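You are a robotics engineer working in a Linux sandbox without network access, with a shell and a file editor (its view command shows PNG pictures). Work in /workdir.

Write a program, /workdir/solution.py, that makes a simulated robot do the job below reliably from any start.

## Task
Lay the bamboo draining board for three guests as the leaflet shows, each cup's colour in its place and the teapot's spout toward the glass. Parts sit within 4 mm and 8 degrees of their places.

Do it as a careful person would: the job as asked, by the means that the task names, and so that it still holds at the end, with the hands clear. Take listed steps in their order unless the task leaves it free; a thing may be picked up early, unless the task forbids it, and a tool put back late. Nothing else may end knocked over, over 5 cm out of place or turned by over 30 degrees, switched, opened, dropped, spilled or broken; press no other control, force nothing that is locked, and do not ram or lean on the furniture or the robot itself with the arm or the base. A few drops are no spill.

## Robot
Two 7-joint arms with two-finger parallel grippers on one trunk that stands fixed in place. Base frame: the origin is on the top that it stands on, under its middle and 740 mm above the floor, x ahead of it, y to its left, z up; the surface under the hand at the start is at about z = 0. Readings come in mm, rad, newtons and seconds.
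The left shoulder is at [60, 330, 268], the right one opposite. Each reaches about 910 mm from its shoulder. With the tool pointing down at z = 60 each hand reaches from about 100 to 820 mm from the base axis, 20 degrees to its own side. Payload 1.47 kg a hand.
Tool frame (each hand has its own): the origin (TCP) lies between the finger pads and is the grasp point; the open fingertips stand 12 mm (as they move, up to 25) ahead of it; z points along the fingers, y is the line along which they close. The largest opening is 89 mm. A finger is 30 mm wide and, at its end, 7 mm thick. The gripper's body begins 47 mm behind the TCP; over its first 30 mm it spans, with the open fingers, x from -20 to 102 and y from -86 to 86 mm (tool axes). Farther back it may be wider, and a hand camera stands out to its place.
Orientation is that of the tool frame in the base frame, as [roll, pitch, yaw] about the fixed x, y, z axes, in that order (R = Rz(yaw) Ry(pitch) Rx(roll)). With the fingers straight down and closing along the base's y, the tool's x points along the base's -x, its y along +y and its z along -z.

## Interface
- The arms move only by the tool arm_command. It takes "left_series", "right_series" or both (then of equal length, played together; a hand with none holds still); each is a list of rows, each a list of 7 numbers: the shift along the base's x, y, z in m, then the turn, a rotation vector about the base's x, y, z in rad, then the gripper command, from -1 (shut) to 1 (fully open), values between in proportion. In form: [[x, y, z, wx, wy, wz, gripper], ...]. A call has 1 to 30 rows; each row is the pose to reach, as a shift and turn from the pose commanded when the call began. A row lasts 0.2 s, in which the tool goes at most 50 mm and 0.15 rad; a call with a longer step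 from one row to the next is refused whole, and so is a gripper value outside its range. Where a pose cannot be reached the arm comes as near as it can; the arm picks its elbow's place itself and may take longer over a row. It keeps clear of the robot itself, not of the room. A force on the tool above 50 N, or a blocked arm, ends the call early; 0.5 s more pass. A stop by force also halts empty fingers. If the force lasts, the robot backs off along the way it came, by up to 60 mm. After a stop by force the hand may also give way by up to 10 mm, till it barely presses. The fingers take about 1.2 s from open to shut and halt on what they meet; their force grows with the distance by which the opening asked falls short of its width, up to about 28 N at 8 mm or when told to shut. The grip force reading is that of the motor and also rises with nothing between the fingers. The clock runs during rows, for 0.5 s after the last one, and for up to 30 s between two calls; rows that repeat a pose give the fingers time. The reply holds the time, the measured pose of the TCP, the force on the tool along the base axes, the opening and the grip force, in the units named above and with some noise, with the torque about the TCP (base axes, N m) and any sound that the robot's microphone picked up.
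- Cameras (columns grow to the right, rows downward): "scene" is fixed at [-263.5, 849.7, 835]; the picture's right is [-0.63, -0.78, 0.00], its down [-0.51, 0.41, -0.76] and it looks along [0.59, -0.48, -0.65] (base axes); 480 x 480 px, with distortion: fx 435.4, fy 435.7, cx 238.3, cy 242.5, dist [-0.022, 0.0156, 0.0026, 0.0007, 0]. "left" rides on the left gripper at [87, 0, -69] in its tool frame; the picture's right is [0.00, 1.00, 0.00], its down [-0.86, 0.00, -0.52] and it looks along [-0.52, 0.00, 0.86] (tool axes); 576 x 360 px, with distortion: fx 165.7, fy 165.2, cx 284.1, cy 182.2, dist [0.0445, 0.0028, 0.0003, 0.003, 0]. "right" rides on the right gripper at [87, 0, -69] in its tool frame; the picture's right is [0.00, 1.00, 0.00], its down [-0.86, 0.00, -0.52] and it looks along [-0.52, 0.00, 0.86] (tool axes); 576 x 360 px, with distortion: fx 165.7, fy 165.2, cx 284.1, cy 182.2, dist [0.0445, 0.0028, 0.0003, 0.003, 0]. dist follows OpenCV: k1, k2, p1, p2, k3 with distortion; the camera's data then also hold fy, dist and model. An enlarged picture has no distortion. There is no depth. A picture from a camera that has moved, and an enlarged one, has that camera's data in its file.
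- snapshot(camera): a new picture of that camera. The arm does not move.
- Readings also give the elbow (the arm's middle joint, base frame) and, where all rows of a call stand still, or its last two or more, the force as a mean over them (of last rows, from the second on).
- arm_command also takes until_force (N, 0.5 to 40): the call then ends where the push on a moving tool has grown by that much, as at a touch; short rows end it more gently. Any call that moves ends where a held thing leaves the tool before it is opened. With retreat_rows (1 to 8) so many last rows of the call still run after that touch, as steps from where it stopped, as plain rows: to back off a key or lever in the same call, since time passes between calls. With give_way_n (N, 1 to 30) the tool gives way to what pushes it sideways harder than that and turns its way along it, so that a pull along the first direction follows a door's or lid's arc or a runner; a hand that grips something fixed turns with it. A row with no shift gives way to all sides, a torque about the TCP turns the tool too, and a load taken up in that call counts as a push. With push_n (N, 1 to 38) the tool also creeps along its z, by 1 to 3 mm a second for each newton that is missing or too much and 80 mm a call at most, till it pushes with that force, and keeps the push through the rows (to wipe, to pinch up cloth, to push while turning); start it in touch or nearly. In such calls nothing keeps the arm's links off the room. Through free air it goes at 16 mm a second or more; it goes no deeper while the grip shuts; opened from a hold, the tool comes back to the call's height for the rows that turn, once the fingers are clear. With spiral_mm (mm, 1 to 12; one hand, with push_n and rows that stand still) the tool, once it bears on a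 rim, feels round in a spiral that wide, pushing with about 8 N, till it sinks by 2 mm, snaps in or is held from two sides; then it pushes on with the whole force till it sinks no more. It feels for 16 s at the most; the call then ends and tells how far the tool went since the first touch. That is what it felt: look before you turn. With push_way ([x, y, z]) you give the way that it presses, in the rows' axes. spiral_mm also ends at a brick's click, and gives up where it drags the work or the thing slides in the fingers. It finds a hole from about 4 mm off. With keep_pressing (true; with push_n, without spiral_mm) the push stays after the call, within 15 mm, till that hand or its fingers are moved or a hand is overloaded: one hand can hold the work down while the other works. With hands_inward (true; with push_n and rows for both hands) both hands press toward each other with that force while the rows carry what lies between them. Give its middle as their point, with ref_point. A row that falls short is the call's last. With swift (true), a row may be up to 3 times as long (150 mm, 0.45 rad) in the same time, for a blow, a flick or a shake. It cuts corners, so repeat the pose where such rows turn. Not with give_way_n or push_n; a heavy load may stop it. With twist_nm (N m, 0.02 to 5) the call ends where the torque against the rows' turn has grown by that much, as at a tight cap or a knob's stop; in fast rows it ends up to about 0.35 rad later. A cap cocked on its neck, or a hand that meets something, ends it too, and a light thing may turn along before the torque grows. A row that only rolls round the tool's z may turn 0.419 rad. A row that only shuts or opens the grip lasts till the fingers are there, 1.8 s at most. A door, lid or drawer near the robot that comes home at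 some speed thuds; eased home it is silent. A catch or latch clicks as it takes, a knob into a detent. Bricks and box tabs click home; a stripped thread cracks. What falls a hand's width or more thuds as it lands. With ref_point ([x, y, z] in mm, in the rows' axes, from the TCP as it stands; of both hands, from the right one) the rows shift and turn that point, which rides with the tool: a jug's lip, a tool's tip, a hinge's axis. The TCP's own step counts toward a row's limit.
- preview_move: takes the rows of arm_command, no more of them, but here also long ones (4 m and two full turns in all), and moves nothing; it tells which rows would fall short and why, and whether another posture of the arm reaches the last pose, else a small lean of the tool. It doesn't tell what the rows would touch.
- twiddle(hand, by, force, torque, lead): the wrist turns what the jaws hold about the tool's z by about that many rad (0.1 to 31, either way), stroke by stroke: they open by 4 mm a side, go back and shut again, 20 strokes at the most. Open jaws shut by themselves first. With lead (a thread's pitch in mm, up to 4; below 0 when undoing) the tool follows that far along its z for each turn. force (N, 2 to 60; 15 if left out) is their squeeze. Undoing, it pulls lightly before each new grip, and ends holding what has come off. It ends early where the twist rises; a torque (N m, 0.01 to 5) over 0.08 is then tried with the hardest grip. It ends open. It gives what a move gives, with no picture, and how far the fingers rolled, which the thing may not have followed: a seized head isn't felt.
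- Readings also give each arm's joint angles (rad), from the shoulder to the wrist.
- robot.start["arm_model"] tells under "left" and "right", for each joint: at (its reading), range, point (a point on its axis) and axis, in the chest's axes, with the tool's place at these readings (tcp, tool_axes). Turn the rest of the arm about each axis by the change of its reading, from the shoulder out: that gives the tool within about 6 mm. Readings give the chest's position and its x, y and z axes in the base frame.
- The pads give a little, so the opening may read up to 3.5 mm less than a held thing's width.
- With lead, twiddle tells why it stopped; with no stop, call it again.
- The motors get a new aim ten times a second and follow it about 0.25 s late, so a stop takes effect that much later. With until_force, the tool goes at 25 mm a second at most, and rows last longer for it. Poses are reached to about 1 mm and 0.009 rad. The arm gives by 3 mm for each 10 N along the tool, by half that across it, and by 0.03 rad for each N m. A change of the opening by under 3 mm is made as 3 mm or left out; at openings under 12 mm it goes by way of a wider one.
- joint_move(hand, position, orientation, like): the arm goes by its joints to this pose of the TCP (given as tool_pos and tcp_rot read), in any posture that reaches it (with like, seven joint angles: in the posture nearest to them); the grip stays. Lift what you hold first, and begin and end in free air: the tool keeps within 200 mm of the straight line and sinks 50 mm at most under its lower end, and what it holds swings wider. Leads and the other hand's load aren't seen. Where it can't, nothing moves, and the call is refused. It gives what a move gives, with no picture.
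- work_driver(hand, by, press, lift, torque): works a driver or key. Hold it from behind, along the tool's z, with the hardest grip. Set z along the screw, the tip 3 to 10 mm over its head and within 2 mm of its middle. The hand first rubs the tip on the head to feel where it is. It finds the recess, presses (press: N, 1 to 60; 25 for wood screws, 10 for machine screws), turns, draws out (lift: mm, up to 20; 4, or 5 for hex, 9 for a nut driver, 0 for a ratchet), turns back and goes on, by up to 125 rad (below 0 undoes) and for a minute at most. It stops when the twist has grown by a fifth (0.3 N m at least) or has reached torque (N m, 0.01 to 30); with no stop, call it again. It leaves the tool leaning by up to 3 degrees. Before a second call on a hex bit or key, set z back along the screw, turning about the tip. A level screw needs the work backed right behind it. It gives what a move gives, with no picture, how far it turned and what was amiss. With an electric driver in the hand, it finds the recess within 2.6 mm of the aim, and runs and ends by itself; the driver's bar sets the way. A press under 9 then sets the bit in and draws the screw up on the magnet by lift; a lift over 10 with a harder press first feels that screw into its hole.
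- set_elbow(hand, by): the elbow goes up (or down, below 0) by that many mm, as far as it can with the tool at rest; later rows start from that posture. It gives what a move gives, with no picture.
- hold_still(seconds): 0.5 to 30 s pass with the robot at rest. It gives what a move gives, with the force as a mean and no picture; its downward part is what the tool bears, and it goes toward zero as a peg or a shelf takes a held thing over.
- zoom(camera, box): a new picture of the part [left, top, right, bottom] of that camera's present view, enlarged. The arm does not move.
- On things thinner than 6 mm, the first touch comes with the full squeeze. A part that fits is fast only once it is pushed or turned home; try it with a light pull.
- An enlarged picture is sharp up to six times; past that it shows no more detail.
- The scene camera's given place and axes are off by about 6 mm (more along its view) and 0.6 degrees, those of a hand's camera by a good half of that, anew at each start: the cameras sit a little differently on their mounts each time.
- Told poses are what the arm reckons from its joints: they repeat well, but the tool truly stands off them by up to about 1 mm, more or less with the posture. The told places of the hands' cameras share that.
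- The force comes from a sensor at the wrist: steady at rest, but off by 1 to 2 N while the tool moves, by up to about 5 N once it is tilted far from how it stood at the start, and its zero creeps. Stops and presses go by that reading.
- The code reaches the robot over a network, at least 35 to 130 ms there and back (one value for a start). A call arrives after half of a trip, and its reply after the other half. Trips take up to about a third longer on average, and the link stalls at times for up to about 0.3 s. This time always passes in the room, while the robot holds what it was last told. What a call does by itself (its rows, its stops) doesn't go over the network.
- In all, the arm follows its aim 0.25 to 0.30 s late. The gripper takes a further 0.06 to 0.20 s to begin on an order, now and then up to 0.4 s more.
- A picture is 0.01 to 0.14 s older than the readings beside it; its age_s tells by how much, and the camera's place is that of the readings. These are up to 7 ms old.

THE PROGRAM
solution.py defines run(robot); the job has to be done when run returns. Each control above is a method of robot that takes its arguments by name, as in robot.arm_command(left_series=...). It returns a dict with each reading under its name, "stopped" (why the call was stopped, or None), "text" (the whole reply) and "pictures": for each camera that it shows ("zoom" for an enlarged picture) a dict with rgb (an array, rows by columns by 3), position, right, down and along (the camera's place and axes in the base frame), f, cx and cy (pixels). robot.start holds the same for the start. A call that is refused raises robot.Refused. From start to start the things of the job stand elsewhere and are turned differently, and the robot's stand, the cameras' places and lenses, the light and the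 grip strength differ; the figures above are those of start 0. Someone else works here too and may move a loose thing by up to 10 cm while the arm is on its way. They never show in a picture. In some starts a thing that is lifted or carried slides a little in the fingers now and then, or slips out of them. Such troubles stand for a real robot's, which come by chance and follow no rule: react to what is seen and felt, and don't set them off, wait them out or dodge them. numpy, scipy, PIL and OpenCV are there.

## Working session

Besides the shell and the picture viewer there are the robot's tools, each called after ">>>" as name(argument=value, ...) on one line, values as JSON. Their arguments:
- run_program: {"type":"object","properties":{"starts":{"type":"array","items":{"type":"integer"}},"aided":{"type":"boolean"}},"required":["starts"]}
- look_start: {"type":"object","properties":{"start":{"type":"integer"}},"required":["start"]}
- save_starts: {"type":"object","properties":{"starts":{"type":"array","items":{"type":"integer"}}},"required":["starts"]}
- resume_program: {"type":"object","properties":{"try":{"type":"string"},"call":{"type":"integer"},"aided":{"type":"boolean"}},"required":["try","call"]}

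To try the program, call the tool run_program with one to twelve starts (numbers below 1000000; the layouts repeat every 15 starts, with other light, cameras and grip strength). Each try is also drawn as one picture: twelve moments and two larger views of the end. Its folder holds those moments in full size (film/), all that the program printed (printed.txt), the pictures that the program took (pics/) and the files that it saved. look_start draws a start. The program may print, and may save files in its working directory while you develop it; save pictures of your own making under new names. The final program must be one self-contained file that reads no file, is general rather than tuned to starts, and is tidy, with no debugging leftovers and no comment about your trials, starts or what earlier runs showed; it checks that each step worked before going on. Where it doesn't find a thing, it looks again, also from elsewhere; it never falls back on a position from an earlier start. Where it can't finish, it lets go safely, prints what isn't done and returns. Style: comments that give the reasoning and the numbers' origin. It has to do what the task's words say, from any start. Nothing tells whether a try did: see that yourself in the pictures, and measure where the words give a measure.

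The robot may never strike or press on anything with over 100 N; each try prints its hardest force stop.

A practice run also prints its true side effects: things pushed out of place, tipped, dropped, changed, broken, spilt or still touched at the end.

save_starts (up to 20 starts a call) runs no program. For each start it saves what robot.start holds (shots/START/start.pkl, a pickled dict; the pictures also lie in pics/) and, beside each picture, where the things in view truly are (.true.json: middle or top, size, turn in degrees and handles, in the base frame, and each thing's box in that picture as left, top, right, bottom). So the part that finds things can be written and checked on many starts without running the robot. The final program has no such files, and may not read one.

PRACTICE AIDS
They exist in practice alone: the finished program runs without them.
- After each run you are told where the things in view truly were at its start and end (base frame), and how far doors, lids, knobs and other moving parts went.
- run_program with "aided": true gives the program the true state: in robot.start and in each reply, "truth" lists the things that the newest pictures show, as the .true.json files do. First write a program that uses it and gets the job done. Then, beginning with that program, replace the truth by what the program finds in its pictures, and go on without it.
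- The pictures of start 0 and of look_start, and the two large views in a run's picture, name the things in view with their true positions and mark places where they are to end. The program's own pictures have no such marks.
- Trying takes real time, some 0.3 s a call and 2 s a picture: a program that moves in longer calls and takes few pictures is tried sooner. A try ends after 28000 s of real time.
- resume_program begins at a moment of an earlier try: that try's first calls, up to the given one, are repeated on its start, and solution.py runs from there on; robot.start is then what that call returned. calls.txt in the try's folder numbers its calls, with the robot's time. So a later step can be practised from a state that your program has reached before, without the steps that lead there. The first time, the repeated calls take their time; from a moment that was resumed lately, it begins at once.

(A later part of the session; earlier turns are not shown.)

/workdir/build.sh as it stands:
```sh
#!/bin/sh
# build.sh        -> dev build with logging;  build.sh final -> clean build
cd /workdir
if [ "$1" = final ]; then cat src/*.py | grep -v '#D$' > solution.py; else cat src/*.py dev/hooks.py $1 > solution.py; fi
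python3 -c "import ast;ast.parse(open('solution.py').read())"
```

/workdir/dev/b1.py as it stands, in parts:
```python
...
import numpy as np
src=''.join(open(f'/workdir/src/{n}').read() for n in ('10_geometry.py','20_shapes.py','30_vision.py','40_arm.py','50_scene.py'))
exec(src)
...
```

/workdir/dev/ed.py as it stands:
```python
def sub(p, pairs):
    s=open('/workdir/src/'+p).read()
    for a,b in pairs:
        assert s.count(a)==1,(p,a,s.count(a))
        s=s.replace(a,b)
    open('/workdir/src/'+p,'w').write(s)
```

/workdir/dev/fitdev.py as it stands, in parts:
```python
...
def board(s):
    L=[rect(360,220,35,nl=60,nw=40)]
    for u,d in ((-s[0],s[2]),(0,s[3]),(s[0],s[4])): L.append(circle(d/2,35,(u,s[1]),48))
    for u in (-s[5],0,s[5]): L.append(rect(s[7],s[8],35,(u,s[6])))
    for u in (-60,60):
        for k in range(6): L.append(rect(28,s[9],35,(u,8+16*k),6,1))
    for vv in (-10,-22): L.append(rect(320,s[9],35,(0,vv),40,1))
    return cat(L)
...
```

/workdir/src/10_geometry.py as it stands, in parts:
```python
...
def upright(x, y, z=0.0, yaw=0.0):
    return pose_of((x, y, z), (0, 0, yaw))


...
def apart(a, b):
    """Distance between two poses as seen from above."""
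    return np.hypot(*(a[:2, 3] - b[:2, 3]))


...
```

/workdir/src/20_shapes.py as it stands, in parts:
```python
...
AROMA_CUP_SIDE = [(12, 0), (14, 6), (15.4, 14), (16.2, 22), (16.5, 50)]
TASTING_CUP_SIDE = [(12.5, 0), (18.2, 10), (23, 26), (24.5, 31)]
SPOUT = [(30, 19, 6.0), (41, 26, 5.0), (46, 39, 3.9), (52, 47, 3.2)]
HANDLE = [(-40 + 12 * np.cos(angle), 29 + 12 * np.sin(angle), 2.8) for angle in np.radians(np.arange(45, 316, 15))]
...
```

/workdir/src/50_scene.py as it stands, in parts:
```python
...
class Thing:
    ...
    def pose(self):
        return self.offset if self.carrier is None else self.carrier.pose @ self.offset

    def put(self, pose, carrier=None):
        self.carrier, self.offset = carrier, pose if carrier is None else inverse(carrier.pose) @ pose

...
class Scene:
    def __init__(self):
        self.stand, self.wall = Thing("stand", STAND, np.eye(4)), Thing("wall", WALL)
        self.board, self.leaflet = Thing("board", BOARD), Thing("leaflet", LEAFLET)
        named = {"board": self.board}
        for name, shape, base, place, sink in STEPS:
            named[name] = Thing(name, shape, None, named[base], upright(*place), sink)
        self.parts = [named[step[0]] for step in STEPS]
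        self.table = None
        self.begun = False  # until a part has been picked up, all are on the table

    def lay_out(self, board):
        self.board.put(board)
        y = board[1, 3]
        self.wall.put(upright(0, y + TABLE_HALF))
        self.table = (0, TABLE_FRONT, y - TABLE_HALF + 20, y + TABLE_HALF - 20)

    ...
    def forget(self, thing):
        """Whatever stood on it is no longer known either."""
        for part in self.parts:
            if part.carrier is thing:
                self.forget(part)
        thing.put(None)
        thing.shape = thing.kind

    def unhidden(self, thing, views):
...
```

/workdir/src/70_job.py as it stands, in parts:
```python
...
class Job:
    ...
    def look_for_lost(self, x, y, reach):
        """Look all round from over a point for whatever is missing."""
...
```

```bash
cd /workdir && cat src/70_job.py
```

```text
# ---------------------------------------------------------------------------
# The job.
# ---------------------------------------------------------------------------

TOUCH = 5.0         # N; the force reading is off by up to 2 N while the tool moves
SQUEEZE = 5.0       # mm, for about 17 N; fingers told to shut would snap at a part as it slips, and throw it over
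SURVEY_HEIGHT = 300  # of the TCP, which keeps the fingertips over the leaflet's 265 mm
PARK_HEIGHT = 450    # over the other hand's camera, and so out of its pictures
TRIES = 12           # for one part
ALL_ROUND = (-2.1, 0.0, 2.1)  # twists at which the camera's 120 degrees add up to a circle


class Job:
    def __init__(self, robot):
        self.arms = [Arm(robot, side) for side in ("left", "right")]
        self.scene = Scene()
        self.planner = Planner(self.scene, self.arms)
        self.parked = set()

    # Moving about.

    def travel(self, arm, goal):
        """Straight up, across by the joints, and straight down to the goal."""
        stances = self.planner.way(arm, goal)
        log("  travel", arm.side, np.array(stances))  #D
        self.parked.discard(arm)
        rise = stances[0][2] - arm.aim[2, 3]
        if rise > 1 and not arm.slide(raised(arm.aim, rise)):
            raise Trouble(f"the {arm.side} hand could not rise")
        for a, b in zip(stances, stances[1:]):
            # The joints bow a way by about 12 mm in 160, which is within the room left for it.
            # A leaning tool strays from the blend as it twists or tips, so it goes in shorter pieces too.
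            radius, _, height, twist, lean = abs(b - a)
            pieces = 1 + int(max(np.hypot(radius, height) / 160, lean / 0.55, twist * max(abs(a[4]), abs(b[4])) / 0.8))
            for stance in np.linspace(a, b, pieces + 1)[1:]:
                arm.swing(arm.tool_at(stance))
        if not arm.slide(goal):
            raise OutOfReach(f"the {arm.side} hand could not come down")

    def park(self, arm):
        """High up and out to its own side, as far as the wall lets it."""
        if arm not in self.parked:
            sideways = self.scene.wall.pose[1, 3] - 150 - arm.shoulder[1]
            self.travel(arm, arm.tool_at((330, min(0.9 * arm.outward, np.arcsin(np.clip(sideways / 330, -0.3, 1))), PARK_HEIGHT, 0, 0)))
            self.parked.add(arm)

    def use(self, arm):
        for other in self.arms:
            if other is not arm:
                self.park(other)

    def look_from(self, arm, x, y, height, look, twists=ALL_ROUND):
        """The pictures that look() takes as the wrist turns, from over this point or as near to it as is easy."""
        self.use(arm)
        radius, azimuth, *_ = arm.stance_of(tool_pose((x, y, height), 0))
        views = []
        for twist in sorted(twists, reverse=bool(arm.stance_of(arm.aim)[3] > 0)):
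            # Near the other arm the robot may refuse; a look from farther back then has to do.
            for limit in (560, 460, 360):
                try:
                    self.travel(arm, arm.tool_at((np.clip(radius, 330, limit), azimuth, height, twist, 0)))
                except OutOfReach:
                    continue
                views += look()
                break
        return views

    def handiest(self, x, y):
        return min(self.arms, key=lambda arm: abs(np.hypot(*(arm.shoulder[:2] - (x, y))) - 400))

    # Finding things.

    def look_at_board(self, arm, count):
        """In so many pictures side by side."""
        cuts = np.linspace(-175, 175, count + 1)
        return [view for left, right in zip(cuts, cuts[1:]) for view in arm.look_at(
            apply(self.scene.board.pose, corners((left - 10, right + 10, -110, 110, BOARD_TOP, 100))))]

    def find_board(self):
        """Nothing is known yet, so the hands stay high, each in front of its own shoulder."""
        for arm in self.arms:
            arm.slide(raised(arm.aim, max(0, SURVEY_HEIGHT + 30 - arm.aim[2, 3])))
        views = []
        for twist, azimuth in ((0, -0.4), (2, -0.3), (-2, -0.3)):
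            # The hand that is farther over on the other's side makes room first.
            for arm in sorted(self.arms, key=lambda arm: arm.outward * arm.aim[1, 3]):
                arm.swing(arm.tool_at((420, azimuth * arm.outward, SURVEY_HEIGHT + 30, twist, 0)))
                views += arm.look_wide(2)
            guesses = search(BOARD, views, (100, 650, -650, 650), 3)
            # The cameras' mounts are not measured yet, so pictures disagree by some millimetres.
            pose, score, _ = best_fit(BOARD, guesses, views, FLAT * 7, (12, 8, 5, 3, 2))
            log("board", pose[:3, 3], score)  #D
            if score > THERE:
                self.scene.lay_out(pose)
                return
        raise Trouble("the board is not to be seen")

    def survey(self):
        """Each hand looks all round from two stations on its side, and measures its mount on the board."""
        scene, views = self.scene, []
        for arm in self.arms:
            x, y = scene.board.pose[:2, 3]
            high = [view for aside in (430, 150)
                    for view in self.look_from(arm, 350, y + arm.outward * aside, SURVEY_HEIGHT, lambda: arm.look_wide(3))]
            low = self.look_from(arm, x, y, 180, lambda: self.look_at_board(arm, 2))
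            arm.mount, pose = fit_mount(BOARD, scene.board.pose, high + low)
            score, _ = support(BOARD, pose, low)
            log("mount", arm.mount[:3, 3], Rotation.from_matrix(arm.mount[:3, :3]).as_rotvec() * 1000, pose[:3, 3], np.degrees(yaw_of(pose)), score)  #D
            if score < FOUND:
                raise Trouble("the board is not where it was first seen")
            scene.board.put(pose)
            views += high
        scene.find_leaflet(views)
        scene.find(scene.parts, views, scene.table)

    def look_for_lost(self, x, y, reach):
        """Look all round from over a point for whatever is missing."""
        lost = self.scene.lost()
        if lost:
            arm = self.handiest(x, y)
            views = self.look_from(arm, x, y, SURVEY_HEIGHT, lambda: arm.look_wide(3))
            x0, x1, y0, y1 = self.scene.table
            self.scene.find(lost, views, (max(x0, x - reach), min(x1, x + reach), max(y0, y - reach), min(y1, y + reach)))

    def look_everywhere(self):
        y = self.scene.board.pose[1, 3]
        for x, aside in ((480, -300), (480, 300), (200, 0), (250, -480), (250, 480)):
            self.look_for_lost(x, y + aside, 450)

    def check_board(self, views):
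        """Measure the board afresh: a hand's errors then drop out of its aim."""
        scene = self.scene
        pose, score, seen = scene.measure(scene.board, views, 130, UPRIGHT)
        # From low down, the parts on it may leave too little in sight to tell anything.
        if seen > 0.25:
            if score < FOUND:
                raise Trouble("the board is not to be seen")
            scene.board.put(pose)

    def check_board_round(self, arm, place, reach):
        self.check_board(arm.look_at(corners((*around(place, reach), BOARD_TOP, BOARD_TOP))))

    def check_neighbours(self, arm, place, thing):
        """Someone may have moved a thing by up to 100 mm, and the hand needs some 90 mm round it."""
        scene = self.scene
        views = arm.look_at(corners((*around(place, 170), 0, 50)))
        for other in (scene.board, *scene.loose()):
            if other is not thing and gap(place[None, :3, 3] * (1, 1, 0), np.array(other.blocks())) < 100:
                last = other.pose
                _, score, seen = scene.measure(other, views, 6, FLAT)
                # If it turns up nowhere else, it may just be in shade, and its place is still kept clear of.
                if score < THERE and seen > 0.5 and not self.look_nearby(other, views):
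                    other.put(last)

    def look_nearby(self, thing, views):
        """Search these pictures for a thing that is not where it was; tells whether it turned up."""
        scene, last = self.scene, thing.pose
        if thing is scene.board:
            pose, score, seen = scene.measure(thing, views, 130, FLAT)
            thing.put(pose)
            return score > FOUND and seen > 0.3
        scene.forget(thing)
        scene.find([thing], views, around(last, 140))
        return thing.offset is not None

    def measure_close(self, arm, thing, freedom):
        return self.scene.measure(thing, arm.look_at(thing.surround), 12, freedom)

    def sight(self, arm, thing, freedom):
        """Measure a part from close by.  If it is gone, look for it, and have the step begun again."""
        pose, score, seen = self.measure_close(arm, thing, freedom)
        if score > THERE and seen > 0.25:
            return thing.seen_at(pose)
        x, y = thing.pose[:2, 3]
        if not self.look_nearby(thing, arm.look_wide(2)):
            self.look_for_lost(x, y, 250)
        raise Trouble(f"the {thing.name} is not where it was")

    def inspect(self):
        """Measure everything on the board from all round, and check the cups' colours."""
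        scene = self.scene
        x, y = scene.board.pose[:2, 3]
        arm = self.handiest(x, y)
        views = self.look_from(arm, x, y, 220, lambda: self.look_at_board(arm, 3))
        self.check_board(views)
        for part in scene.parts:
            if part.carrier is not None:
                # Little shows of a part that bears another; how that one stands tells the rest.
                freedom = FLAT if any(other.carrier is part for other in scene.parts) else ASKEW
                pose, score, seen = scene.measure(part, views, 6, freedom)
                if seen > 0.7 and not (score > THERE and part.sits(pose)):
                    # Nothing that was laid is touched again without a closer look.
                    x, y = part.pose[:2, 3]
                    arm = self.handiest(x, y)
                    close = self.look_from(arm, x, y, 170, lambda: arm.look_at(part.surround))
                    pose, score, seen = scene.measure(part, close, 12, freedom)
                if seen > 0.7 and score > THERE:
                    part.seen_at(pose)
                elif seen > 0.7:
                    scene.forget(part)
                log("  inspect", part.name, None if part.offset is None else (inverse(part.goal) @ part.pose)[:3, 3], part.is_home)  #D
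        for shape in (AROMA_CUP, TASTING_CUP):
            scene.sort_by_colour([part for part in scene.parts if part.shape is shape and part.carrier is not None], views)

    # Handling a part.

    def approach(self, arm, tool, rise):
        """Go to so far over a pose; one that the arm turns out not to reach is not planned again."""
        try:
            self.travel(arm, raised(tool, rise))
            if not arm.reaches(tool):
                raise OutOfReach(f"the {arm.side} hand does not reach down there")
        except OutOfReach:
            self.planner.refused.append((arm, tool))
            raise

    def lower(self, arm, tool):
        """Come down feeling for a touch; what is met on the way is left again at once."""
        if not arm.slide(tool, 5, until_force=TOUCH):
            log("  stopped", arm.stopped, (arm.pose - tool)[:3, 3])  #D
            arm.slide(raised(arm.aim, 20))
            raise Trouble(f"the {arm.side} hand met something")

    def pick(self, thing, plan):
        arm, shape, planned = plan.arm, thing.shape, levelled(thing.pose)
        grip, opening = inverse(planned) @ plan.pick, shape.width + OPEN_TO_PICK
        on_table = planned[2, 3] < 3 and tilt_of(thing.pose) < 0.03
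        self.use(arm)
        # The fingers narrow before they set out and widen only over the part.
        arm.grip(min(arm.asked, opening))
        self.approach(arm, plan.pick, hover_height(shape))
        arm.grip(opening)
        self.check_neighbours(arm, planned, thing)
        # Look from the hover, from just over the part, and with the fingers round it.
        for rise, freedom in ((shape.height - shape.tips + 10, FLAT), (0, UPRIGHT)):
            self.sight(arm, thing, freedom if on_table else ASKEW)
            if thing.is_home:
                raise Trouble(f"the {thing.name} is in its place after all")
            tool = shape.turned_like(levelled(thing.pose), planned) @ grip
            if apart(tool, plan.pick) > 10 or self.planner.strain(arm, tool, 0, opening, self.scene.blocks(thing)) == np.inf:
                raise Trouble(f"things have moved round the {thing.name}")
            self.lower(arm, raised(tool, rise))
        self.sight(arm, thing, UPRIGHT if on_table else ASKEW)
        arm.grip(shape.width - SQUEEZE)
        log("  gripped", arm.opening, "offset", (inverse(arm.pose) @ thing.pose)[:3, 3])  #D
        if arm.is_empty or arm.opening > shape.width + 2.5:
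            arm.grip(opening)
            raise Trouble(f"the fingers did not close on the {thing.name} as they should")
        thing.put(thing.pose, arm)
        self.scene.begun = True
        self.check_hold(thing)
        arm.slide(raised(arm.aim, 20), 7)
        self.check_hold(thing)

    def check_hold(self, thing):
        """Measure how a part sits in the fingers, where it may have slid."""
        arm = thing.carrier
        if arm.is_empty:
            raise Trouble(f"the {thing.name} has slipped")
        # In the slanted grip the rim is seen edge-on, which tells nothing sure.
        if abs(thing.offset[2, 2]) > 0.8:
            pose, score, _ = self.measure_close(arm, thing, ASKEW)
            log("  hold", arm.opening, (inverse(arm.pose) @ pose)[:3, 3])  #D
            if score > THERE:
                thing.put(pose, arm)

    def goal_seen(self, thing, spot, reach):
        """Where the held part is to go, by a fresh look."""
        if spot is not None:
            return spot
        arm, base = thing.carrier, thing.base
        self.check_board_round(arm, thing.goal, reach)
        if base is not self.scene.board:
            pose, score, seen = self.scene.measure(base, arm.look_at(base.points), 3, FLAT)
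            if seen > 0.5 and score < THERE:
                self.scene.forget(base)
                raise Trouble(f"the {base.name} is not where it was")
            if seen > 0.5 and score > 0.65:
                base.put(pose, base.carrier)
        return thing.goal

    def carry(self, thing, spot, sink):
        """Bring the held part over its goal, and after it if that has been moved meanwhile."""
        arm, goal = thing.carrier, thing.goal if spot is None else spot
        for _ in range(4):
            strain, tool = self.planner.best_place(arm, thing, goal, inverse(thing.offset))
            if strain == np.inf:
                break
            try:
                self.approach(arm, tool, sink + HOVER)
            except OutOfReach:
                continue
            finally:
                self.check_hold(thing)
            planned, goal = goal, self.goal_seen(thing, spot, 150)
            self.check_neighbours(arm, goal, thing)
            if apart(planned, goal) < 10:
                return goal
        raise Trouble(f"the {arm.side} hand has no room to set the {thing.name} down")

    def place(self, thing, spot):
        """Set the held part into its seat, or down on this spot of the table."""
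        arm, sink = thing.carrier, thing.sink if spot is None else 0
        goal = self.carry(thing, spot, sink)

        def aim(rise):
            return raised(thing.shape.turned_like(goal, thing.pose) @ inverse(thing.offset), rise)

        self.lower(arm, aim(sink + 5))
        for attempt in range(4):
            self.check_hold(thing)
            goal = self.goal_seen(thing, spot, 110)
            arm.slide(aim(sink + 2))
            log("  over", (inverse(goal) @ thing.pose)[:3, 3], "tool err", (arm.pose - arm.aim)[:3, 3])  #D
            arm.slide(aim(-8), 2, until_force=TOUCH - 1)
            log("  down", (inverse(goal) @ thing.pose)[:3, 3], bool(arm.stopped))  #D
            if attempt > 0 and thing.pose[2, 3] - goal[2, 3] > 3:
                # Twice on the seat's edge: the aim is off by more than the play, so feel round for the seat.
                arm.slide(arm.aim, push_n=6, spiral_mm=4, push_way=[0, 0, -1])
                log("  spiral", (inverse(goal) @ thing.pose)[:3, 3], arm.reply["text"][:500])  #D
            if thing.pose[2, 3] - goal[2, 3] < 3 or attempt == 3:
                break
            arm.slide(raised(arm.aim, 5))
        self.let_go(thing, goal, spot is None)

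    def let_go(self, thing, goal, on_base):
        arm, shape = thing.carrier, thing.shape
        pose = shape.turned_like(thing.pose, goal)
        arm.grip(shape.width + OPEN_TO_LEAVE)
        thing.put(pose if on_base else upright(*pose[:2, 3], goal[2, 3], yaw_of(pose)), thing.base if on_base else None)
        # Slowly, in case the part clings to a pad.
        arm.slide(raised(arm.aim, shape.height - shape.tips + 15), 12)
        if on_base:
            self.check_board_round(arm, goal, 110)
            self.sight(arm, thing, ASKEW)
        log("  left", (inverse(thing.goal if on_base else goal) @ thing.pose)[:3, 3], "home", thing.is_home)  #D

    def free_hand(self, thing):
        """Set a held part down anywhere on the table, or find where it fell."""
        arm = thing.carrier
        for spot in self.planner.free_spots(thing, [arm]):
            if arm.is_empty:
                # It may have landed between the fingertips.
                arm.grip(thing.shape.width + OPEN_TO_LEAVE)
                x, y = thing.pose[:2, 3]
                self.scene.forget(thing)
                self.look_for_lost(x, y, 300)
                if any(part.carrier is not None for part in self.scene.parts):
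                    self.inspect()
                return
            try:
                return self.place(thing, spot)
            except Trouble as trouble:
                log("TROUBLE (free_hand)", trouble)  #D
                if thing.carrier is not arm:
                    return
        # No spot will do, so let it down on whatever is below.
        arm.slide(raised(arm.aim, -thing.pose[2, 3] - 5), 5, until_force=TOUCH)
        self.let_go(thing, thing.pose, False)

    def move(self, thing, plan):
        log(thing.name, "plan", plan.cost, plan.arm.side, plan.arm.stance_of(plan.pick), None if plan.spot is None else plan.spot[:2, 3])  #D
        try:
            self.pick(thing, plan)
            if thing.has_fallen and plan.spot is None:
                thing.stand_up()
                self.free_hand(thing)
            else:
                self.place(thing, plan.spot)
        except Trouble as trouble:
            log("TROUBLE (move)", trouble)  #D
            if thing.carrier is plan.arm:
                self.free_hand(thing)
            raise

    def advance(self, thing):
        """Do the one thing that brings this part nearer to its place."""
        scene, planner = self.scene, self.planner
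        # Parts that are up on the board or on another, but not in their places; the uppermost first.
        strays = [part for part in reversed(scene.parts)
                  if part is not thing and part.offset is not None and part.pose[2, 3] > 10 and not part.is_home]
        if thing.offset is None:
            self.look_everywhere()
        elif strays:
            self.move(strays[0], planner.plan_aside(strays[0]))
        else:
            try:
                plan = planner.plan(thing)
            except NoRoom:
                others = [part for part in scene.loose() if part is not thing and apart(part.pose, thing.pose) < 150]
                if not others:
                    raise
                thing = min(others, key=lambda part: apart(part.pose, thing.pose))
                plan = planner.plan_aside(thing)
            self.move(thing, plan)

    def lay_parts(self):
        """Work on the first part that is not in its place; after any trouble, go on from what is then seen."""
        tries = dict.fromkeys(self.scene.parts, 0)
        while waiting := [part for part in self.scene.parts if not part.is_home]:
            thing = waiting[0]
            tries[thing] += 4 if thing.offset is None else 1
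            if tries[thing] > TRIES:
                raise Trouble(f"giving up on the {thing.name}")
            try:
                self.advance(thing)
            except Trouble as trouble:
                print(trouble)
                log("TROUBLE", trouble)  #D

    def work(self):
        self.find_board()
        self.survey()
        self.look_everywhere()
        for _ in range(3):
            self.lay_parts()
            self.inspect()
            if all(part.is_home for part in self.scene.parts):
                break

    def retire(self):
        for arm in self.arms:
            try:
                self.park(arm)
            except Trouble:
                arm.slide(raised(arm.aim, max(0, SURVEY_HEIGHT - arm.aim[2, 3])))


def run(robot):
    job = Job(robot)
    try:
        job.work()
    except Trouble as trouble:
        print(trouble)
    job.retire()
    undone = [part.name for part in job.scene.parts if not part.is_home]
    print("Not done: " + ", ".join(undone) if undone else "The board is laid.")
```

```bash
cd /workdir && cat dev/hooks.py lg.sh dev/h7.py dev/p1.py; ls dev runs; df -h . | tail -1
```

```text
import pickle as _pk, time as _tm, os as _os
_LOG = open('log.txt', 'w')
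_S = dict(n=0, truth=None, t=0.0)
def log(*a):
    print(f"{_S['t']:6.1f}", *[np.round(x, 2).tolist() if isinstance(x, np.ndarray) else (round(float(x), 2) if isinstance(x, (float, np.floating)) else x) for x in a], file=_LOG); _LOG.flush()
def _pack(views):
    return [dict(jpg=cv2.imencode('.jpg', v.rgb, [cv2.IMWRITE_JPEG_QUALITY, 97, cv2.IMWRITE_JPEG_SAMPLING_FACTOR, cv2.IMWRITE_JPEG_SAMPLING_FACTOR_444])[1], tool=v.tool, told=v.told, camera=v.camera, f=v.f, centre=v.centre, free=np.packbits(v.free)) for v in views]
_DUMP = open('dump.pkl', 'wb')
def dump(kind, views, **extra):
    _S['n'] += 1
    _pk.dump(dict(kind=kind, n=_S['n'], t=_S['t'], views=_pack(views), truth=_S['truth'], **extra), _DUMP); _DUMP.flush()
    return _S['n']
def true_error(thing, pose):
    if not _S['truth']: return ''
    c = apply(pose, (0, 0, thing.shape.height / 2)); key = thing.name.split()[-1]
    T = [t for t in _S['truth'] if key in t['name']]
    if not T: return ''
    t = min(T, key=lambda t: np.linalg.norm(c - t['centre']))
    return 'err %s ttilt %s' % (np.round(c - t['centre'], 1).tolist(), t.get('tilt'))
class _Spy:
    def __init__(self, robot): self._r = robot
    def __getattr__(self, name):
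        f = getattr(self._r, name)
        if name in ('start', 'Refused'): return f
        def call(**k):
            try: r = f(**k)
            except self._r.Refused as e:
                log('REFUSED', name, str(e)[:300], {a: np.round(b, 2).tolist() for a, b in k.items() if a in ('position', 'orientation')}); raise
            _S['t'] = r.get('time_s', _S['t'])
            if r.get('truth'): _S['truth'] = r['truth']['things'] if isinstance(r['truth'], dict) else r['truth']
            if name != 'zoom' and name != 'preview_move':
                if r.get('stopped') and 'as much as was asked' not in r['stopped']: log('STOPPED', name, r['stopped'][:300])
                for l in r['text'].splitlines():
                    if 'sound' in l.lower() or 'heard' in l.lower(): log('SOUND', l[:200])
            if name == 'preview_move' and 'every row is in reach' not in r['text']: log('PREVIEW', r['text'][:400])
            return r
        return call
_run = run
def run(robot):
    t0 = _tm.time()
    try: _run(_Spy(robot))
    finally: log('real', _tm.time() - t0, 'cpu', _tm.process_time())
#!/bin/sh
# lg.sh run from to
awk -v a=${2:-0} -v b=${3:-99999} '$1>=a && $1<=b' runs/$1*/log.txt | sed 's/measure //; s/, / /g; s/   */ /g' | cut -c1-${W:-200}
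import sys; sys.path.insert(0,'/workdir/dev')
from pk import *
import time
def scene_of(d):
    sc=Scene(); sc.lay_out(d['known']['board']); sc.begun=True
    if 'leaflet' in d['known']: sc.leaflet.put(d['known']['leaflet'])
    for p in sc.parts:
        if p.name in d['known'] and p.name not in d['names']: p.put(d['known'][p.name]); p.seen_at(p.pose)
    return sc
if __name__=='__main__':
  for a in sys.argv[1:]:
    run,ns=a.split(':'); ns=[int(n) for n in ns.split(',')]
    for d in records(run,lambda d:d['n'] in ns):
        sc=scene_of(d); t=time.time(); L=[p for p in sc.parts if p.name in d['names']]
        sc.find(L,d['views'],d['area']); print(d['n'],round(time.time()-t,1),[(p.name,p.has_fallen,round(np.degrees(yaw_of(p.pose)))) for p in L if p.offset is not None])
# offline planning on the 15 layouts
import sys; sys.path.insert(0,'/workdir/dev')
from pk import *
import time, json
class R: pass
EXTRA={3:[('stone pot rest',132,540,0)],5:[('green aroma cup',220,-520,0)],6:[('stone pot rest',139,475,0)],10:[('oblong coaster',167,297,0),('green aroma cup',130,-100,0)]}
def scene_for(s):
    r=R(); r.start=pickle.load(open(f'shots/{s}/start.pkl','rb')); T={}
    for f in glob.glob(f'shots/{s}/pics/*.true.json'):
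        j=json.load(open(f)); j=j if isinstance(j,list) else j.get('things',j)
        for t in j: T[(t['name'],tuple(t['centre']))]=t
    T=[(t['name'],*t['centre'][:2],t['yaw']) for t in T.values()]+EXTRA.get(s,[])
    job=Job(r); sc=job.scene; b=[t for t in T if 'board' in t[0]][0]; sc.lay_out(upright(b[1],b[2],0,np.radians(b[3])))
    sc.leaflet.put(upright(*{3:(547.5,160),5:(547.5,-140),10:(549,19),11:(548,160),2:(537,-218),6:(549,61),12:(533,292),13:(546,56),7:(546,237)}.get(s,(545,b[2])),0,-np.pi/2))
    for p in sc.parts:
        key=p.name.split()[-1] if 'cup' not in p.name.split()[-1] else p.name
        t=[t for t in T if key in t[0]]
        if t: T.remove(t[0]); p.put(upright(t[0][1],t[0][2],0,np.radians(t[0][3])))
    return job
if __name__=='__main__':
  for s in map(int,sys.argv[1:]):
    job=scene_for(s); sc=job.scene; pl=job.planner; out=[]; t0=time.time()
    for a in job.arms: a.aim=a.pose=a.tool_at((330,0,450,0,0))
    for p in sc.parts:
        if p.pose is None: p.put(p.goal,p.base); out.append('?'); continue
        for k in range(3):
            try:
                P=pl.plan(p); a=P.arm; hv=raised(P.pick,hover_height(p.shape)); a.opening=min(a.opening,p.shape.width+14); w0=pl.way(a,hv); a.aim=a.pose=P.pick; a.opening=p.shape.width; p.put(p.pose,a); a.aim=a.pose=raised(P.pick,20)
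                g=p.goal if P.spot is None else P.spot; st,tool=pl.best_place(a,p,g,inverse(p.offset)); w=pl.way(a,raised(tool,p.sink+HOVER)); a.aim=a.pose=raised(tool,50)
                p.put(g,p.base if P.spot is None else None); S=a.stance_of(P.pick)
                out.append(f"{p.name.split()[-2 if 'cup' in p.name.split()[-1] else -1][:3]}:{a.side[0]}{P.cost:.1f}"+(f"L{S[4]:.2f}" if abs(S[4])>.01 else '')+(f"h{w[0][2]-P.pick[2,3]:.0f}" if w[0][2]-P.pick[2,3]>135 else '')+('v' if len(w)>2 else '')+('' if P.spot is None else f'->{P.spot[:2,3].round().tolist()}'))
            except Trouble as e:
                out.append(f'FAIL({e})'); p.put(p.goal,p.base)
            if p.is_home: break
    print(s,f'{time.time()-t0:.0f}s',*out)
dev:
b1.py
cam.py
ed.py
fitdev.py
h1.py
h2.py
h3.py
h4.py
h5.py
h6.py
h7.py
hooks.py
j1.py
j2.py
j3.py
j4.py
j5.py
j6.py
kin.py
m1.py
m2.py
m3.py
m4.py
m5.py
m6.py
p1.py
pk.py
s1.py
v1.py
x1.py
x2.py
x3.py
x4.py
x5.py
x6.py
x7.py
x8.py
x_base.py

runs:
002_start1
003_start9
004_start15
004_start17
004_start18
004_start19
004_start21
004_start23
004_start24
004_start25
004_start28
004_start29
005_start9
006_start10
006_start3
007_start1
008_start10
009_start9
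010_start9
011_start32
011_start36
011_start37
011_start42
011_start43
012_start26
013_start16
013_start33
013_start40
013_start58
014_start10
015_start10
016_start60
016_start61
016_start62
016_start64
016_start65
016_start66
016_start67
016_start70
016_start71
016_start72
016_start73
016_start74
/dev/vda        252G  3.4G   78G   5% /
```

```bash
cd /workdir && cat dev/ed.py dev/x8.py dev/x_base.py dev/pk.py; W=170 ./lg.sh 013_start16 150 400 | head -60
```

```text
def sub(p, pairs):
    s=open('/workdir/src/'+p).read()
    for a,b in pairs:
        assert s.count(a)==1,(p,a,s.count(a))
        s=s.replace(a,b)
    open('/workdir/src/'+p,'w').write(s)

import re
def _ray(robot, arm, tools):
    rows=[[*((t[:3,3]-arm.aim[:3,3])/1000).tolist(), *Rotation.from_matrix(t[:3,:3]@arm.aim[:3,:3].T).as_rotvec().tolist(), 0.5] for t in tools]
    try: t=robot.preview_move(**{arm.side+'_series':rows})['text']
    except robot.Refused as e: return -2,str(e)[:80]
    if 'every row is in reach' in t: return len(tools),''
    m=re.search(r'fall short: rows? (\d+)',t)
    why=re.search(r'\(row \d+: ([^;]*);',t)
    return (int(m.group(1))-1 if m else -1),(why.group(1) if why else t[:200])+(' +other' if 'another posture of the arm reaches' in t else '')
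def run(robot):
    L,R=arms=[Arm(robot,k) for k in ('left','right')]
    for a in arms:
        if a.pose[2,3]<330: a.slide(raised(a.pose,330-a.pose[2,3]))
    for a in sorted(arms,key=lambda a:a.outward*a.pose[1,3]):
        a.swing(a.tool_at((420,-0.4*a.outward,330,0,0)))
    for a in arms: a.grip(66)
    D=np.arange(300,59,-10)
    for park in ((330,.72,450,0,0),):
        L.swing(L.tool_at(park)); log('PARK',park,L.reply['left_elbow'])
        for twist in (0,1.6,-1.6):
            R.swing(R.tool_at((480,1.1,200,twist,0)))
            for z,lean in ((33,.35),(33,-.35),(110,.35),(110,-.35),(155,0),(300,0)):
                out=[]
                for az in (-1.3,-0.9,-0.5,-0.2):
                    T=[]
                    for d in D:
                        p=upright(60+d*np.cos(az),330+d*np.sin(az),z); s=R.stance_of(p); s[3:]=twist,lean; T.append(R.tool_at(s))
                    k,why=_ray(robot,R,T); out.append((az,int(D[k-1]) if k>0 else k,why[-9:]))
                log(twist,z,out)
        R.swing(R.tool_at((480,1.1,330,0,0)))
    R.swing(R.tool_at((330,-.9,450,0,0)))
    L.swing(L.tool_at((330,0,450,0,0)))
    D=np.arange(260,59,-10)
    for twist in (0,.5,1,1.57,2.1,2.6,2.9,-1,-1.57,-2.1,-2.6):
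        L.swing(L.tool_at((330,-.3,300,twist,0)))
        for z in (33,110):
            out=[]
            for lean in (0,.17,.35,.52,-.17,-.35,-.52):
                k,why=_ray(robot,L,[L.tool_at((d,-.3,z,twist,lean)) for d in D]); out.append((lean,int(D[k-1]) if k>0 else k,why[-14:]))
            log(twist,z,out)
import numpy as np, cv2, pickle, time
from scipy.spatial.transform import Rotation as Rot
LOG=open('log.txt','w')
def log(*a):
    print(*a,file=LOG); LOG.flush()
def down(psi):
    # psi: heading of the camera's view (tool -x) in the base frame
    c,s=np.cos(psi),np.sin(psi)
    return np.array([[-c,-s,0],[-s,c,0],[0,0,-1.]])
class Arm:
    def __init__(s,robot,side):
        s.robot,s.side=robot,side; s.grip=1.0; s.take(robot.start)
    def take(s,r):
        s.r=r; s.p=np.array(r[s.side+'_tool_pos']); s.R=Rot.from_euler('xyz',r[s.side+'_tcp_rot']).as_matrix()
        s.q=np.array(r[s.side+'_joint angles']); s.w=r[s.side+'_grip_width']; s.f=np.array(r[s.side+'_wrist_force'])
    def go(s,p,R=None,grip=None,step=40,**kw):
        p=np.array(p,float); R=s.R if R is None else R
        if grip is not None: s.grip=grip
        d=p-s.p; w=Rot.from_matrix(R@s.R.T).as_rotvec()
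        n=int(max(1,np.ceil(np.linalg.norm(d)/step),np.ceil(np.linalg.norm(w)/0.14)))
        n=min(n,30)
        rows=[[*(d*k/n/1000),*(w*k/n),s.grip] for k in range(1,n+1)]
        t=time.time()
        r=s.robot.arm_command(**{s.side+'_series':[[float(x) for x in row] for row in rows]},**kw); s.take(r)
        log('go',s.side,np.round(p,1),'err',np.round(s.p-p,1),np.round(Rot.from_matrix(s.R@R.T).as_rotvec(),3),'q',s.q,'f',s.f,'w',s.w,'t',r['time_s'],r['stopped'],list(r['pictures']),'real %.1f'%(time.time()-t))
        return r
    def jm(s,p,R,like=None):
        t=time.time()
        kw={} if like is None else {'like':[float(x) for x in like]}
        r=s.robot.joint_move(hand=s.side,position=[float(x) for x in p],orientation=[float(x) for x in Rot.from_matrix(R).as_euler('xyz')],**kw); s.take(r)
        log('jm',s.side,np.round(p,1),'err',np.round(s.p-p,1),np.round(Rot.from_matrix(s.R@R.T).as_rotvec(),3),'q',s.q,'t',r['time_s'],r['stopped'],'real %.1f'%(time.time()-t))
        return r
    def cam(s):
        return s.p+s.R@np.array([87,0,-69.]), s.R@np.array([[0,1,0],[-0.856,0,-0.517],[-0.517,0,0.856]]).T
    def zoom(s,P,rad):
        c,M=s.cam(); X=M.T@(np.array(P)-c); x,y=X[:2]/X[2]; r2=x*x+y*y; k=1+0.0445*r2
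        u=284+165.7*x*k; v=182+165.7*y*k; h=max(30,165.7*rad/X[2])
        box=[max(0,u-h*1.6),max(0,v-h),min(576,u+1.6*h),min(360,v+h)]
        t=time.time()
        r=s.robot.zoom(camera=s.side,box=[int(round(b)) for b in box]); log('zoom',np.round(box),r['text'],'real %.1f'%(time.time()-t))
        return r['pictures']['zoom']
import pickle, numpy as np, cv2, sys
sys.path.insert(0,'/workdir')
import glob
_ns={}
exec(''.join(open(f).read() for f in sorted(glob.glob('/workdir/src/*.py'))),globals())
def mkview(d):
    pic=dict(rgb=d['rgb'],position=d['told'][:3,3],right=d['told'][:3,0],down=d['told'][:3,1],along=d['told'][:3,2],f=d['f'],cx=d['centre'][0],cy=d['centre'][1])
    v=View(pic,d['tool'],88.9,inverse(d['told'])@d['camera'])
    v.free=np.unpackbits(d['free'])[:v.free.size].reshape(v.free.shape)
    return v
def loadpk(p):
    d=pickle.load(open(p,'rb')); d['views']=[mkview(x) for x in d['views']]; return d
def draw(v,outs,scale=2,mask=True):
    im=cv2.resize(v.rgb,None,fx=scale,fy=scale,interpolation=cv2.INTER_CUBIC).copy()
    if mask:
        m=cv2.resize(v.free,None,fx=scale,fy=scale,interpolation=cv2.INTER_NEAREST)
        e=cv2.morphologyEx(m,cv2.MORPH_GRADIENT,np.ones((2,2),np.uint8))>0; im[e]=(255,0,255)
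    for o in outs:
        px,d=v.project(o[:,:3])
        for p in px[d>5]:
            cv2.circle(im,tuple(np.round(((p+.5)*scale-.5)*16).astype(int)),16,(0,255,0),-1,cv2.LINE_AA,4)
    return im
def sheet(ims,cols,out):
    h=max(i.shape[0] for i in ims); w=max(i.shape[1] for i in ims)
    rows=(len(ims)+cols-1)//cols; S=np.zeros((rows*h,cols*w,3),np.uint8)
    for k,i in enumerate(ims): S[k//cols*h:k//cols*h+i.shape[0],k%cols*w:k%cols*w+i.shape[1]]=i
    cv2.imwrite(out,S[...,::-1])
def log(*a):
    if VERBOSE[0]: print(*[np.round(x, 2).tolist() if isinstance(x, np.ndarray) else (round(float(x), 2) if isinstance(x, (float, np.floating)) else x) for x in a])
VERBOSE=[True]
def dump(*a,**k): return 0
def true_error(*a): return ''
def records(run,want=lambda d:True):
    f=open(glob.glob(f'/workdir/runs/{run}*/dump.pkl')[0],'rb')
    while True:
        try: d=pickle.load(f)
        except EOFError: return
        if want(d):
            for x in d['views']: x['rgb']=cv2.imdecode(x['jpg'],1)
            d['views']=[mkview(x) for x in d['views']]; yield d
def shape_of(name):
    return {'board':BOARD,'leaflet':LEAFLET,**{s[0]:s[1] for s in STEPS}}[name]
def gam(im,g=.6): return (255*(im/255)**g).astype(np.uint8)
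 151.3 5 leaf jar moved [0.46 0.11 -0.1] tilt 0.0 yaw 0.0 sup 0.8 seen 1.0 err [0.1 0.8 -0.6] ttilt 0
 154.3 6 leaf jar moved [-0.04 -0.25 0.18] tilt 0.0 yaw 0.0 sup 0.69 seen 0.87 err [0.0 0.5 -0.4] ttilt 0
 156.5 gripped 48.4 offset [0.36 0.73 52.92]
 156.5 7 leaf jar moved [0.82 -0.08 0.03] tilt 0.47 yaw 0.0 sup 0.68 seen 0.84 err [0.6 -0.4 -0.4] ttilt 0
 156.5 hold 48.4 [1.1 0.39 52.89]
 158.3 8 leaf jar moved [0.22 -0.68 0.31] tilt 0.54 yaw 0.0 sup 0.72 seen 0.82 err [0.5 -0.2 0.5] ttilt 0
 158.3 hold 48.4 [1.63 0.86 52.58]
 158.3 travel left [[600.68 -0.8 132.44 0.27 0.0] [343.43 -0.46 147.6 -0.07 0.01]]
 165.3 9 leaf jar moved [-0.05 -0.08 -0.33] tilt 0.64 yaw 0.0 sup 0.73 seen 0.83 err [0.2 -0.6 -0.3] ttilt 1
 165.3 hold 48.4 [1.63 0.95 52.91]
 165.3 10 board moved [-1.59 0.98 -0.07] tilt 0.0 yaw 0.06 sup 0.95 seen 0.47 err [-0.9 0.8 -0.6] ttilt 0
 165.3 11 board moved [0.11 -0.01 -0.0] tilt 0.0 yaw 0.0 sup 0.94 seen 0.5 err [-0.8 0.8 -0.6] ttilt 0
 165.3 12 blue cups' coaster moved [0.1 -0.28 -0.0] tilt 0.0 yaw 0.06 sup 0.76 seen 1.0 err [-1.3 0.8 -0.5] ttilt 0
 169.1 13 leaf jar moved [0.06 0.21 -0.57] tilt 0.21 yaw 0.0 sup 0.75 seen 0.83 err [0.0 -0.1 0.1] ttilt 1
 169.1 hold 48.4 [1.58 0.75 53.48]
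 169.1 14 board moved [0.12 -0.17 -0.16] tilt 0.0 yaw -0.01 sup 0.96 seen 0.33 err [-0.8 0.6 -0.7] ttilt 0
 170.5 over [-0.29 -0.08 7.73] tool err [-0.2 0.44 -0.27]
 172.0 down [0.01 0.12 4.33] True
 172.9 15 leaf jar moved [0.01 -0.27 0.34] tilt 0.25 yaw 0.0 sup 0.74 seen 0.83 err [0.4 -0.6 -0.3] ttilt 1
 172.9 hold 48.4 [1.72 0.98 53.14]
 172.9 16 board moved [0.01 -0.09 -0.19] tilt 0.0 yaw -0.02 sup 0.96 seen 0.33 err [-0.7 0.5 -0.9] ttilt 0
 174.4 over [0.04 -0.04 8.05] tool err [0.22 -0.11 0.05]
 176.3 down [0.69 0.05 0.55] True
 179.2 17 board moved [-0.15 0.49 0.25] tilt 0.0 yaw 0.02 sup 0.95 seen 0.46 err [-0.9 1.0 -0.7] ttilt 0
 179.2 18 leaf jar moved [-1.01 0.91 -0.0] tilt 0.19 yaw 0.0 sup 0.8 seen 1.0 err [-0.7 0.3 -0.1] ttilt 0
 179.2 left [-0.22 -0.96 0.55] home True
 179.2 pot rest plan 0.02 left [573.1 0.13 29.44 0.65 0.0] None
 179.2 travel left [[342.35 -0.46 234.44 -0.06 0.02] [573.1 0.13 234.44 0.65 0.0]]
 188.6 19 lid moved [1.03 0.67 -0.0] tilt 0.0 yaw 0.0 sup 0.97 seen 0.18 err [-0.6 1.3 -0.5] ttilt 0
 188.6 20 pot rest moved [0.07 -0.43 -0.0] tilt 0.0 yaw 0.0 sup 0.86 seen 1.0 err [-0.7 0.0 0.0] ttilt 0
 191.8 21 pot rest moved [-0.02 -0.1 -0.08] tilt 0.0 yaw 0.0 sup 0.83 seen 1.0 err [-0.7 -0.1 -0.1] ttilt 0
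 193.6 22 pot rest moved [0.2 -0.01 0.12] tilt 0.0 yaw 0.0 sup 0.84 seen 1.0 err [-0.5 -0.1 0.0] ttilt 0
 195.8 gripped 57.1 offset [-0.3 -0.08 29.76]
 195.8 23 pot rest moved [-0.19 0.74 0.36] tilt 0.3 yaw -0.0 sup 0.84 seen 0.82 err [-0.7 0.6 0.4] ttilt 0
 195.8 hold 57.1 [0.09 -0.74 29.4]
 197.2 24 pot rest moved [0.27 0.2 0.45] tilt 0.35 yaw -0.0 sup 0.81 seen 0.81 err [-1.0 0.6 0.4] ttilt 0
 197.2 hold 57.1 [0.42 -0.69 28.95]
 197.2 travel left [[573.08 0.13 274.35 0.65 0.0] [408.0 -0.72 274.35 -0.07 0.0]]
 204.4 25 pot rest moved [-1.97 -0.94 -0.13] tilt 0.28 yaw -0.0 sup 0.69 seen 0.81 err [-0.4 0.0 0.0] ttilt 0
 204.4 hold 57.1 [-0.31 1.37 29.09]
 204.4 26 board moved [0.35 -0.21 -0.22] tilt 0.0 yaw -0.05 sup 0.95 seen 0.6 err [-0.5 0.8 -0.9] ttilt 0
 204.4 27 board moved [-0.0 -0.07 0.0] tilt 0.0 yaw 0.0 sup 0.94 seen 0.66 err [-0.5 0.7 -0.9] ttilt 0
 209.1 28 pot rest moved [0.49 0.72 -0.76] tilt 0.36 yaw -0.0 sup 0.63 seen 0.82 err [-1.1 0.5 1.0] ttilt 1
 209.1 hold 57.1 [-0.46 0.51 29.85]
 209.1 29 board moved [-0.01 -0.18 0.11] tilt 0.0 yaw -0.03 sup 0.95 seen 0.41 err [-0.6 0.6 -0.8] ttilt 0
 210.6 over [0.25 0.39 8.73] tool err [0.35 -0.32 0.73]
 212.5 down [0.65 0.19 0.53] True
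 214.8 30 board moved [0.07 0.07 -0.1] tilt 0.0 yaw 0.0 sup 0.95 seen 0.42 err [-0.5 0.7 -0.9] ttilt 0
 214.8 31 pot rest moved [-0.0 0.48 -0.03] tilt 0.3 yaw 0.0 sup 0.72 seen 1.0 err [-1.3 0.4 0.1] ttilt 0
 214.8 left [0.18 0.19 0.51] home True
 214.8 glass plan 0.42 left [624.68 -1.26 39.44 1.52 0.0] None
 214.8 travel left [[410.01 -0.72 99.1 -0.07 0.0] [624.68 -1.26 147.44 1.52 0.0]]
 222.2 32 glass moved [-0.95 0.45 0.0] tilt 0.0 yaw 0.0 sup 0.95 seen 1.0 err [-0.2 0.7 0.0] ttilt 0
 225.4 33 glass moved [0.01 0.05 0.12] tilt 0.0 yaw 0.0 sup 0.95 seen 1.0 err [-0.2 0.8 0.1] ttilt 0
 228.7 34 glass moved [0.03 -0.15 0.02] tilt 0.0 yaw 0.0 sup 0.96 seen 0.46 err [-0.2 0.6 0.1] ttilt 0
 230.9 gripped 58.0 offset [0.03 -0.03 39.86]
 230.9 35 glass moved [0.03 0.64 -0.27] tilt 0.24 yaw -0.0 sup 0.94 seen 0.31 err [-0.3 1.2 -0.1] ttilt 0
 230.9 hold 58.0 [0.23 -0.63 40.13]
 232.3 36 glass moved [-0.16 0.52 -0.69] tilt 0.91 yaw -0.0 sup 0.94 seen 0.32 err [-0.5 0.9 -0.8] ttilt 0
 232.3 hold 58.0 [0.2 -1.18 40.82]
```

```bash
cd /workdir && python3 - <<'E'
import sys; sys.path.insert(0,'dev')
from ed import sub
sub('70_job.py',[('''        y = self.scene.board.pose[1, 3]
        for x, aside in ((480, -300), (480, 300), (200, 0), (250, -480), (250, 480)):
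            self.look_for_lost(x, y + aside, 450)
''','''        """A part on its side is recognised only from within some 200 mm, so the stations stand close together."""
        y = self.scene.board.pose[1, 3]
        stations = [upright(x, y + aside) for x in (200, 450) for aside in (-500, -250, 0, 250, 500)]
        for station in sorted(stations, key=lambda station: apart(station, self.scene.last_loss)):
            self.look_for_lost(*station[:2, 3], 450)
''')])
sub('50_scene.py',[('''        self.table = None
''','''        self.table = self.last_loss = None
'''),('''        self.board.put(board)
        y = board[1, 3]
''','''        self.board.put(board)
        self.last_loss = board
        y = board[1, 3]
'''),('''        thing.put(None)
        thing.shape = thing.kind
''','''        self.last_loss = thing.pose
        thing.put(None)
        thing.shape = thing.kind
''')])
sub('20_shapes.py',[('TASTING_CUP_SIDE = [(12.5, 0), (18.2, 10), (23, 26), (24.5, 31)]\n','')])
E
./build.sh && timeout 550 python3 dev/p1.py 0 2 10 13
```

```text
0 20s jar:l0.1 res:l0.0 gla:r0.0 tea:l0.2 sie:l0.0 lid:l0.0 coa:l4.6L0.52 coa:l2.3L0.35 coa:l0.7h140 aro:l2.1L0.17 aro:l1.6L0.17h140 aro:r0.0 tas:l3.1L0.35h140 tas:r1.1h140 tas:r0.0
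2 10s jar:r0.0 res:r0.0 gla:r0.0 tea:r0.2 sie:r0.0 lid:r0.0 coa:l0.0 coa:l0.0v coa:l3.4v aro:r0.0h140 aro:r0.3h140 aro:r1.0L0.17 tas:r0.0h140 tas:r1.4L0.17 tas:r1.3L0.17
10 9s jar:r0.0 res:l0.0 gla:r2.1L0.35 tea:l0.2 sie:r0.0 lid:l0.0 coa:l0.0 coa:l0.1 coa:l3.6L0.52 aro:l0.0 aro:r0.0h140 aro:r0.0h140 tas:r2.9L0.35 tas:r0.0h140 tas:l0.3
13 8s jar:l0.1 res:l0.0 gla:r1.0L0.17 tea:l0.3 sie:r0.0 lid:l0.0 coa:r0.8 coa:l0.2h140 coa:l4.0L-0.52h140 aro:l1.1L0.17h140 aro:l0.0 aro:l0.0 tas:r0.0h140 tas:l0.0h140 tas:r1.1L0.17h170
```

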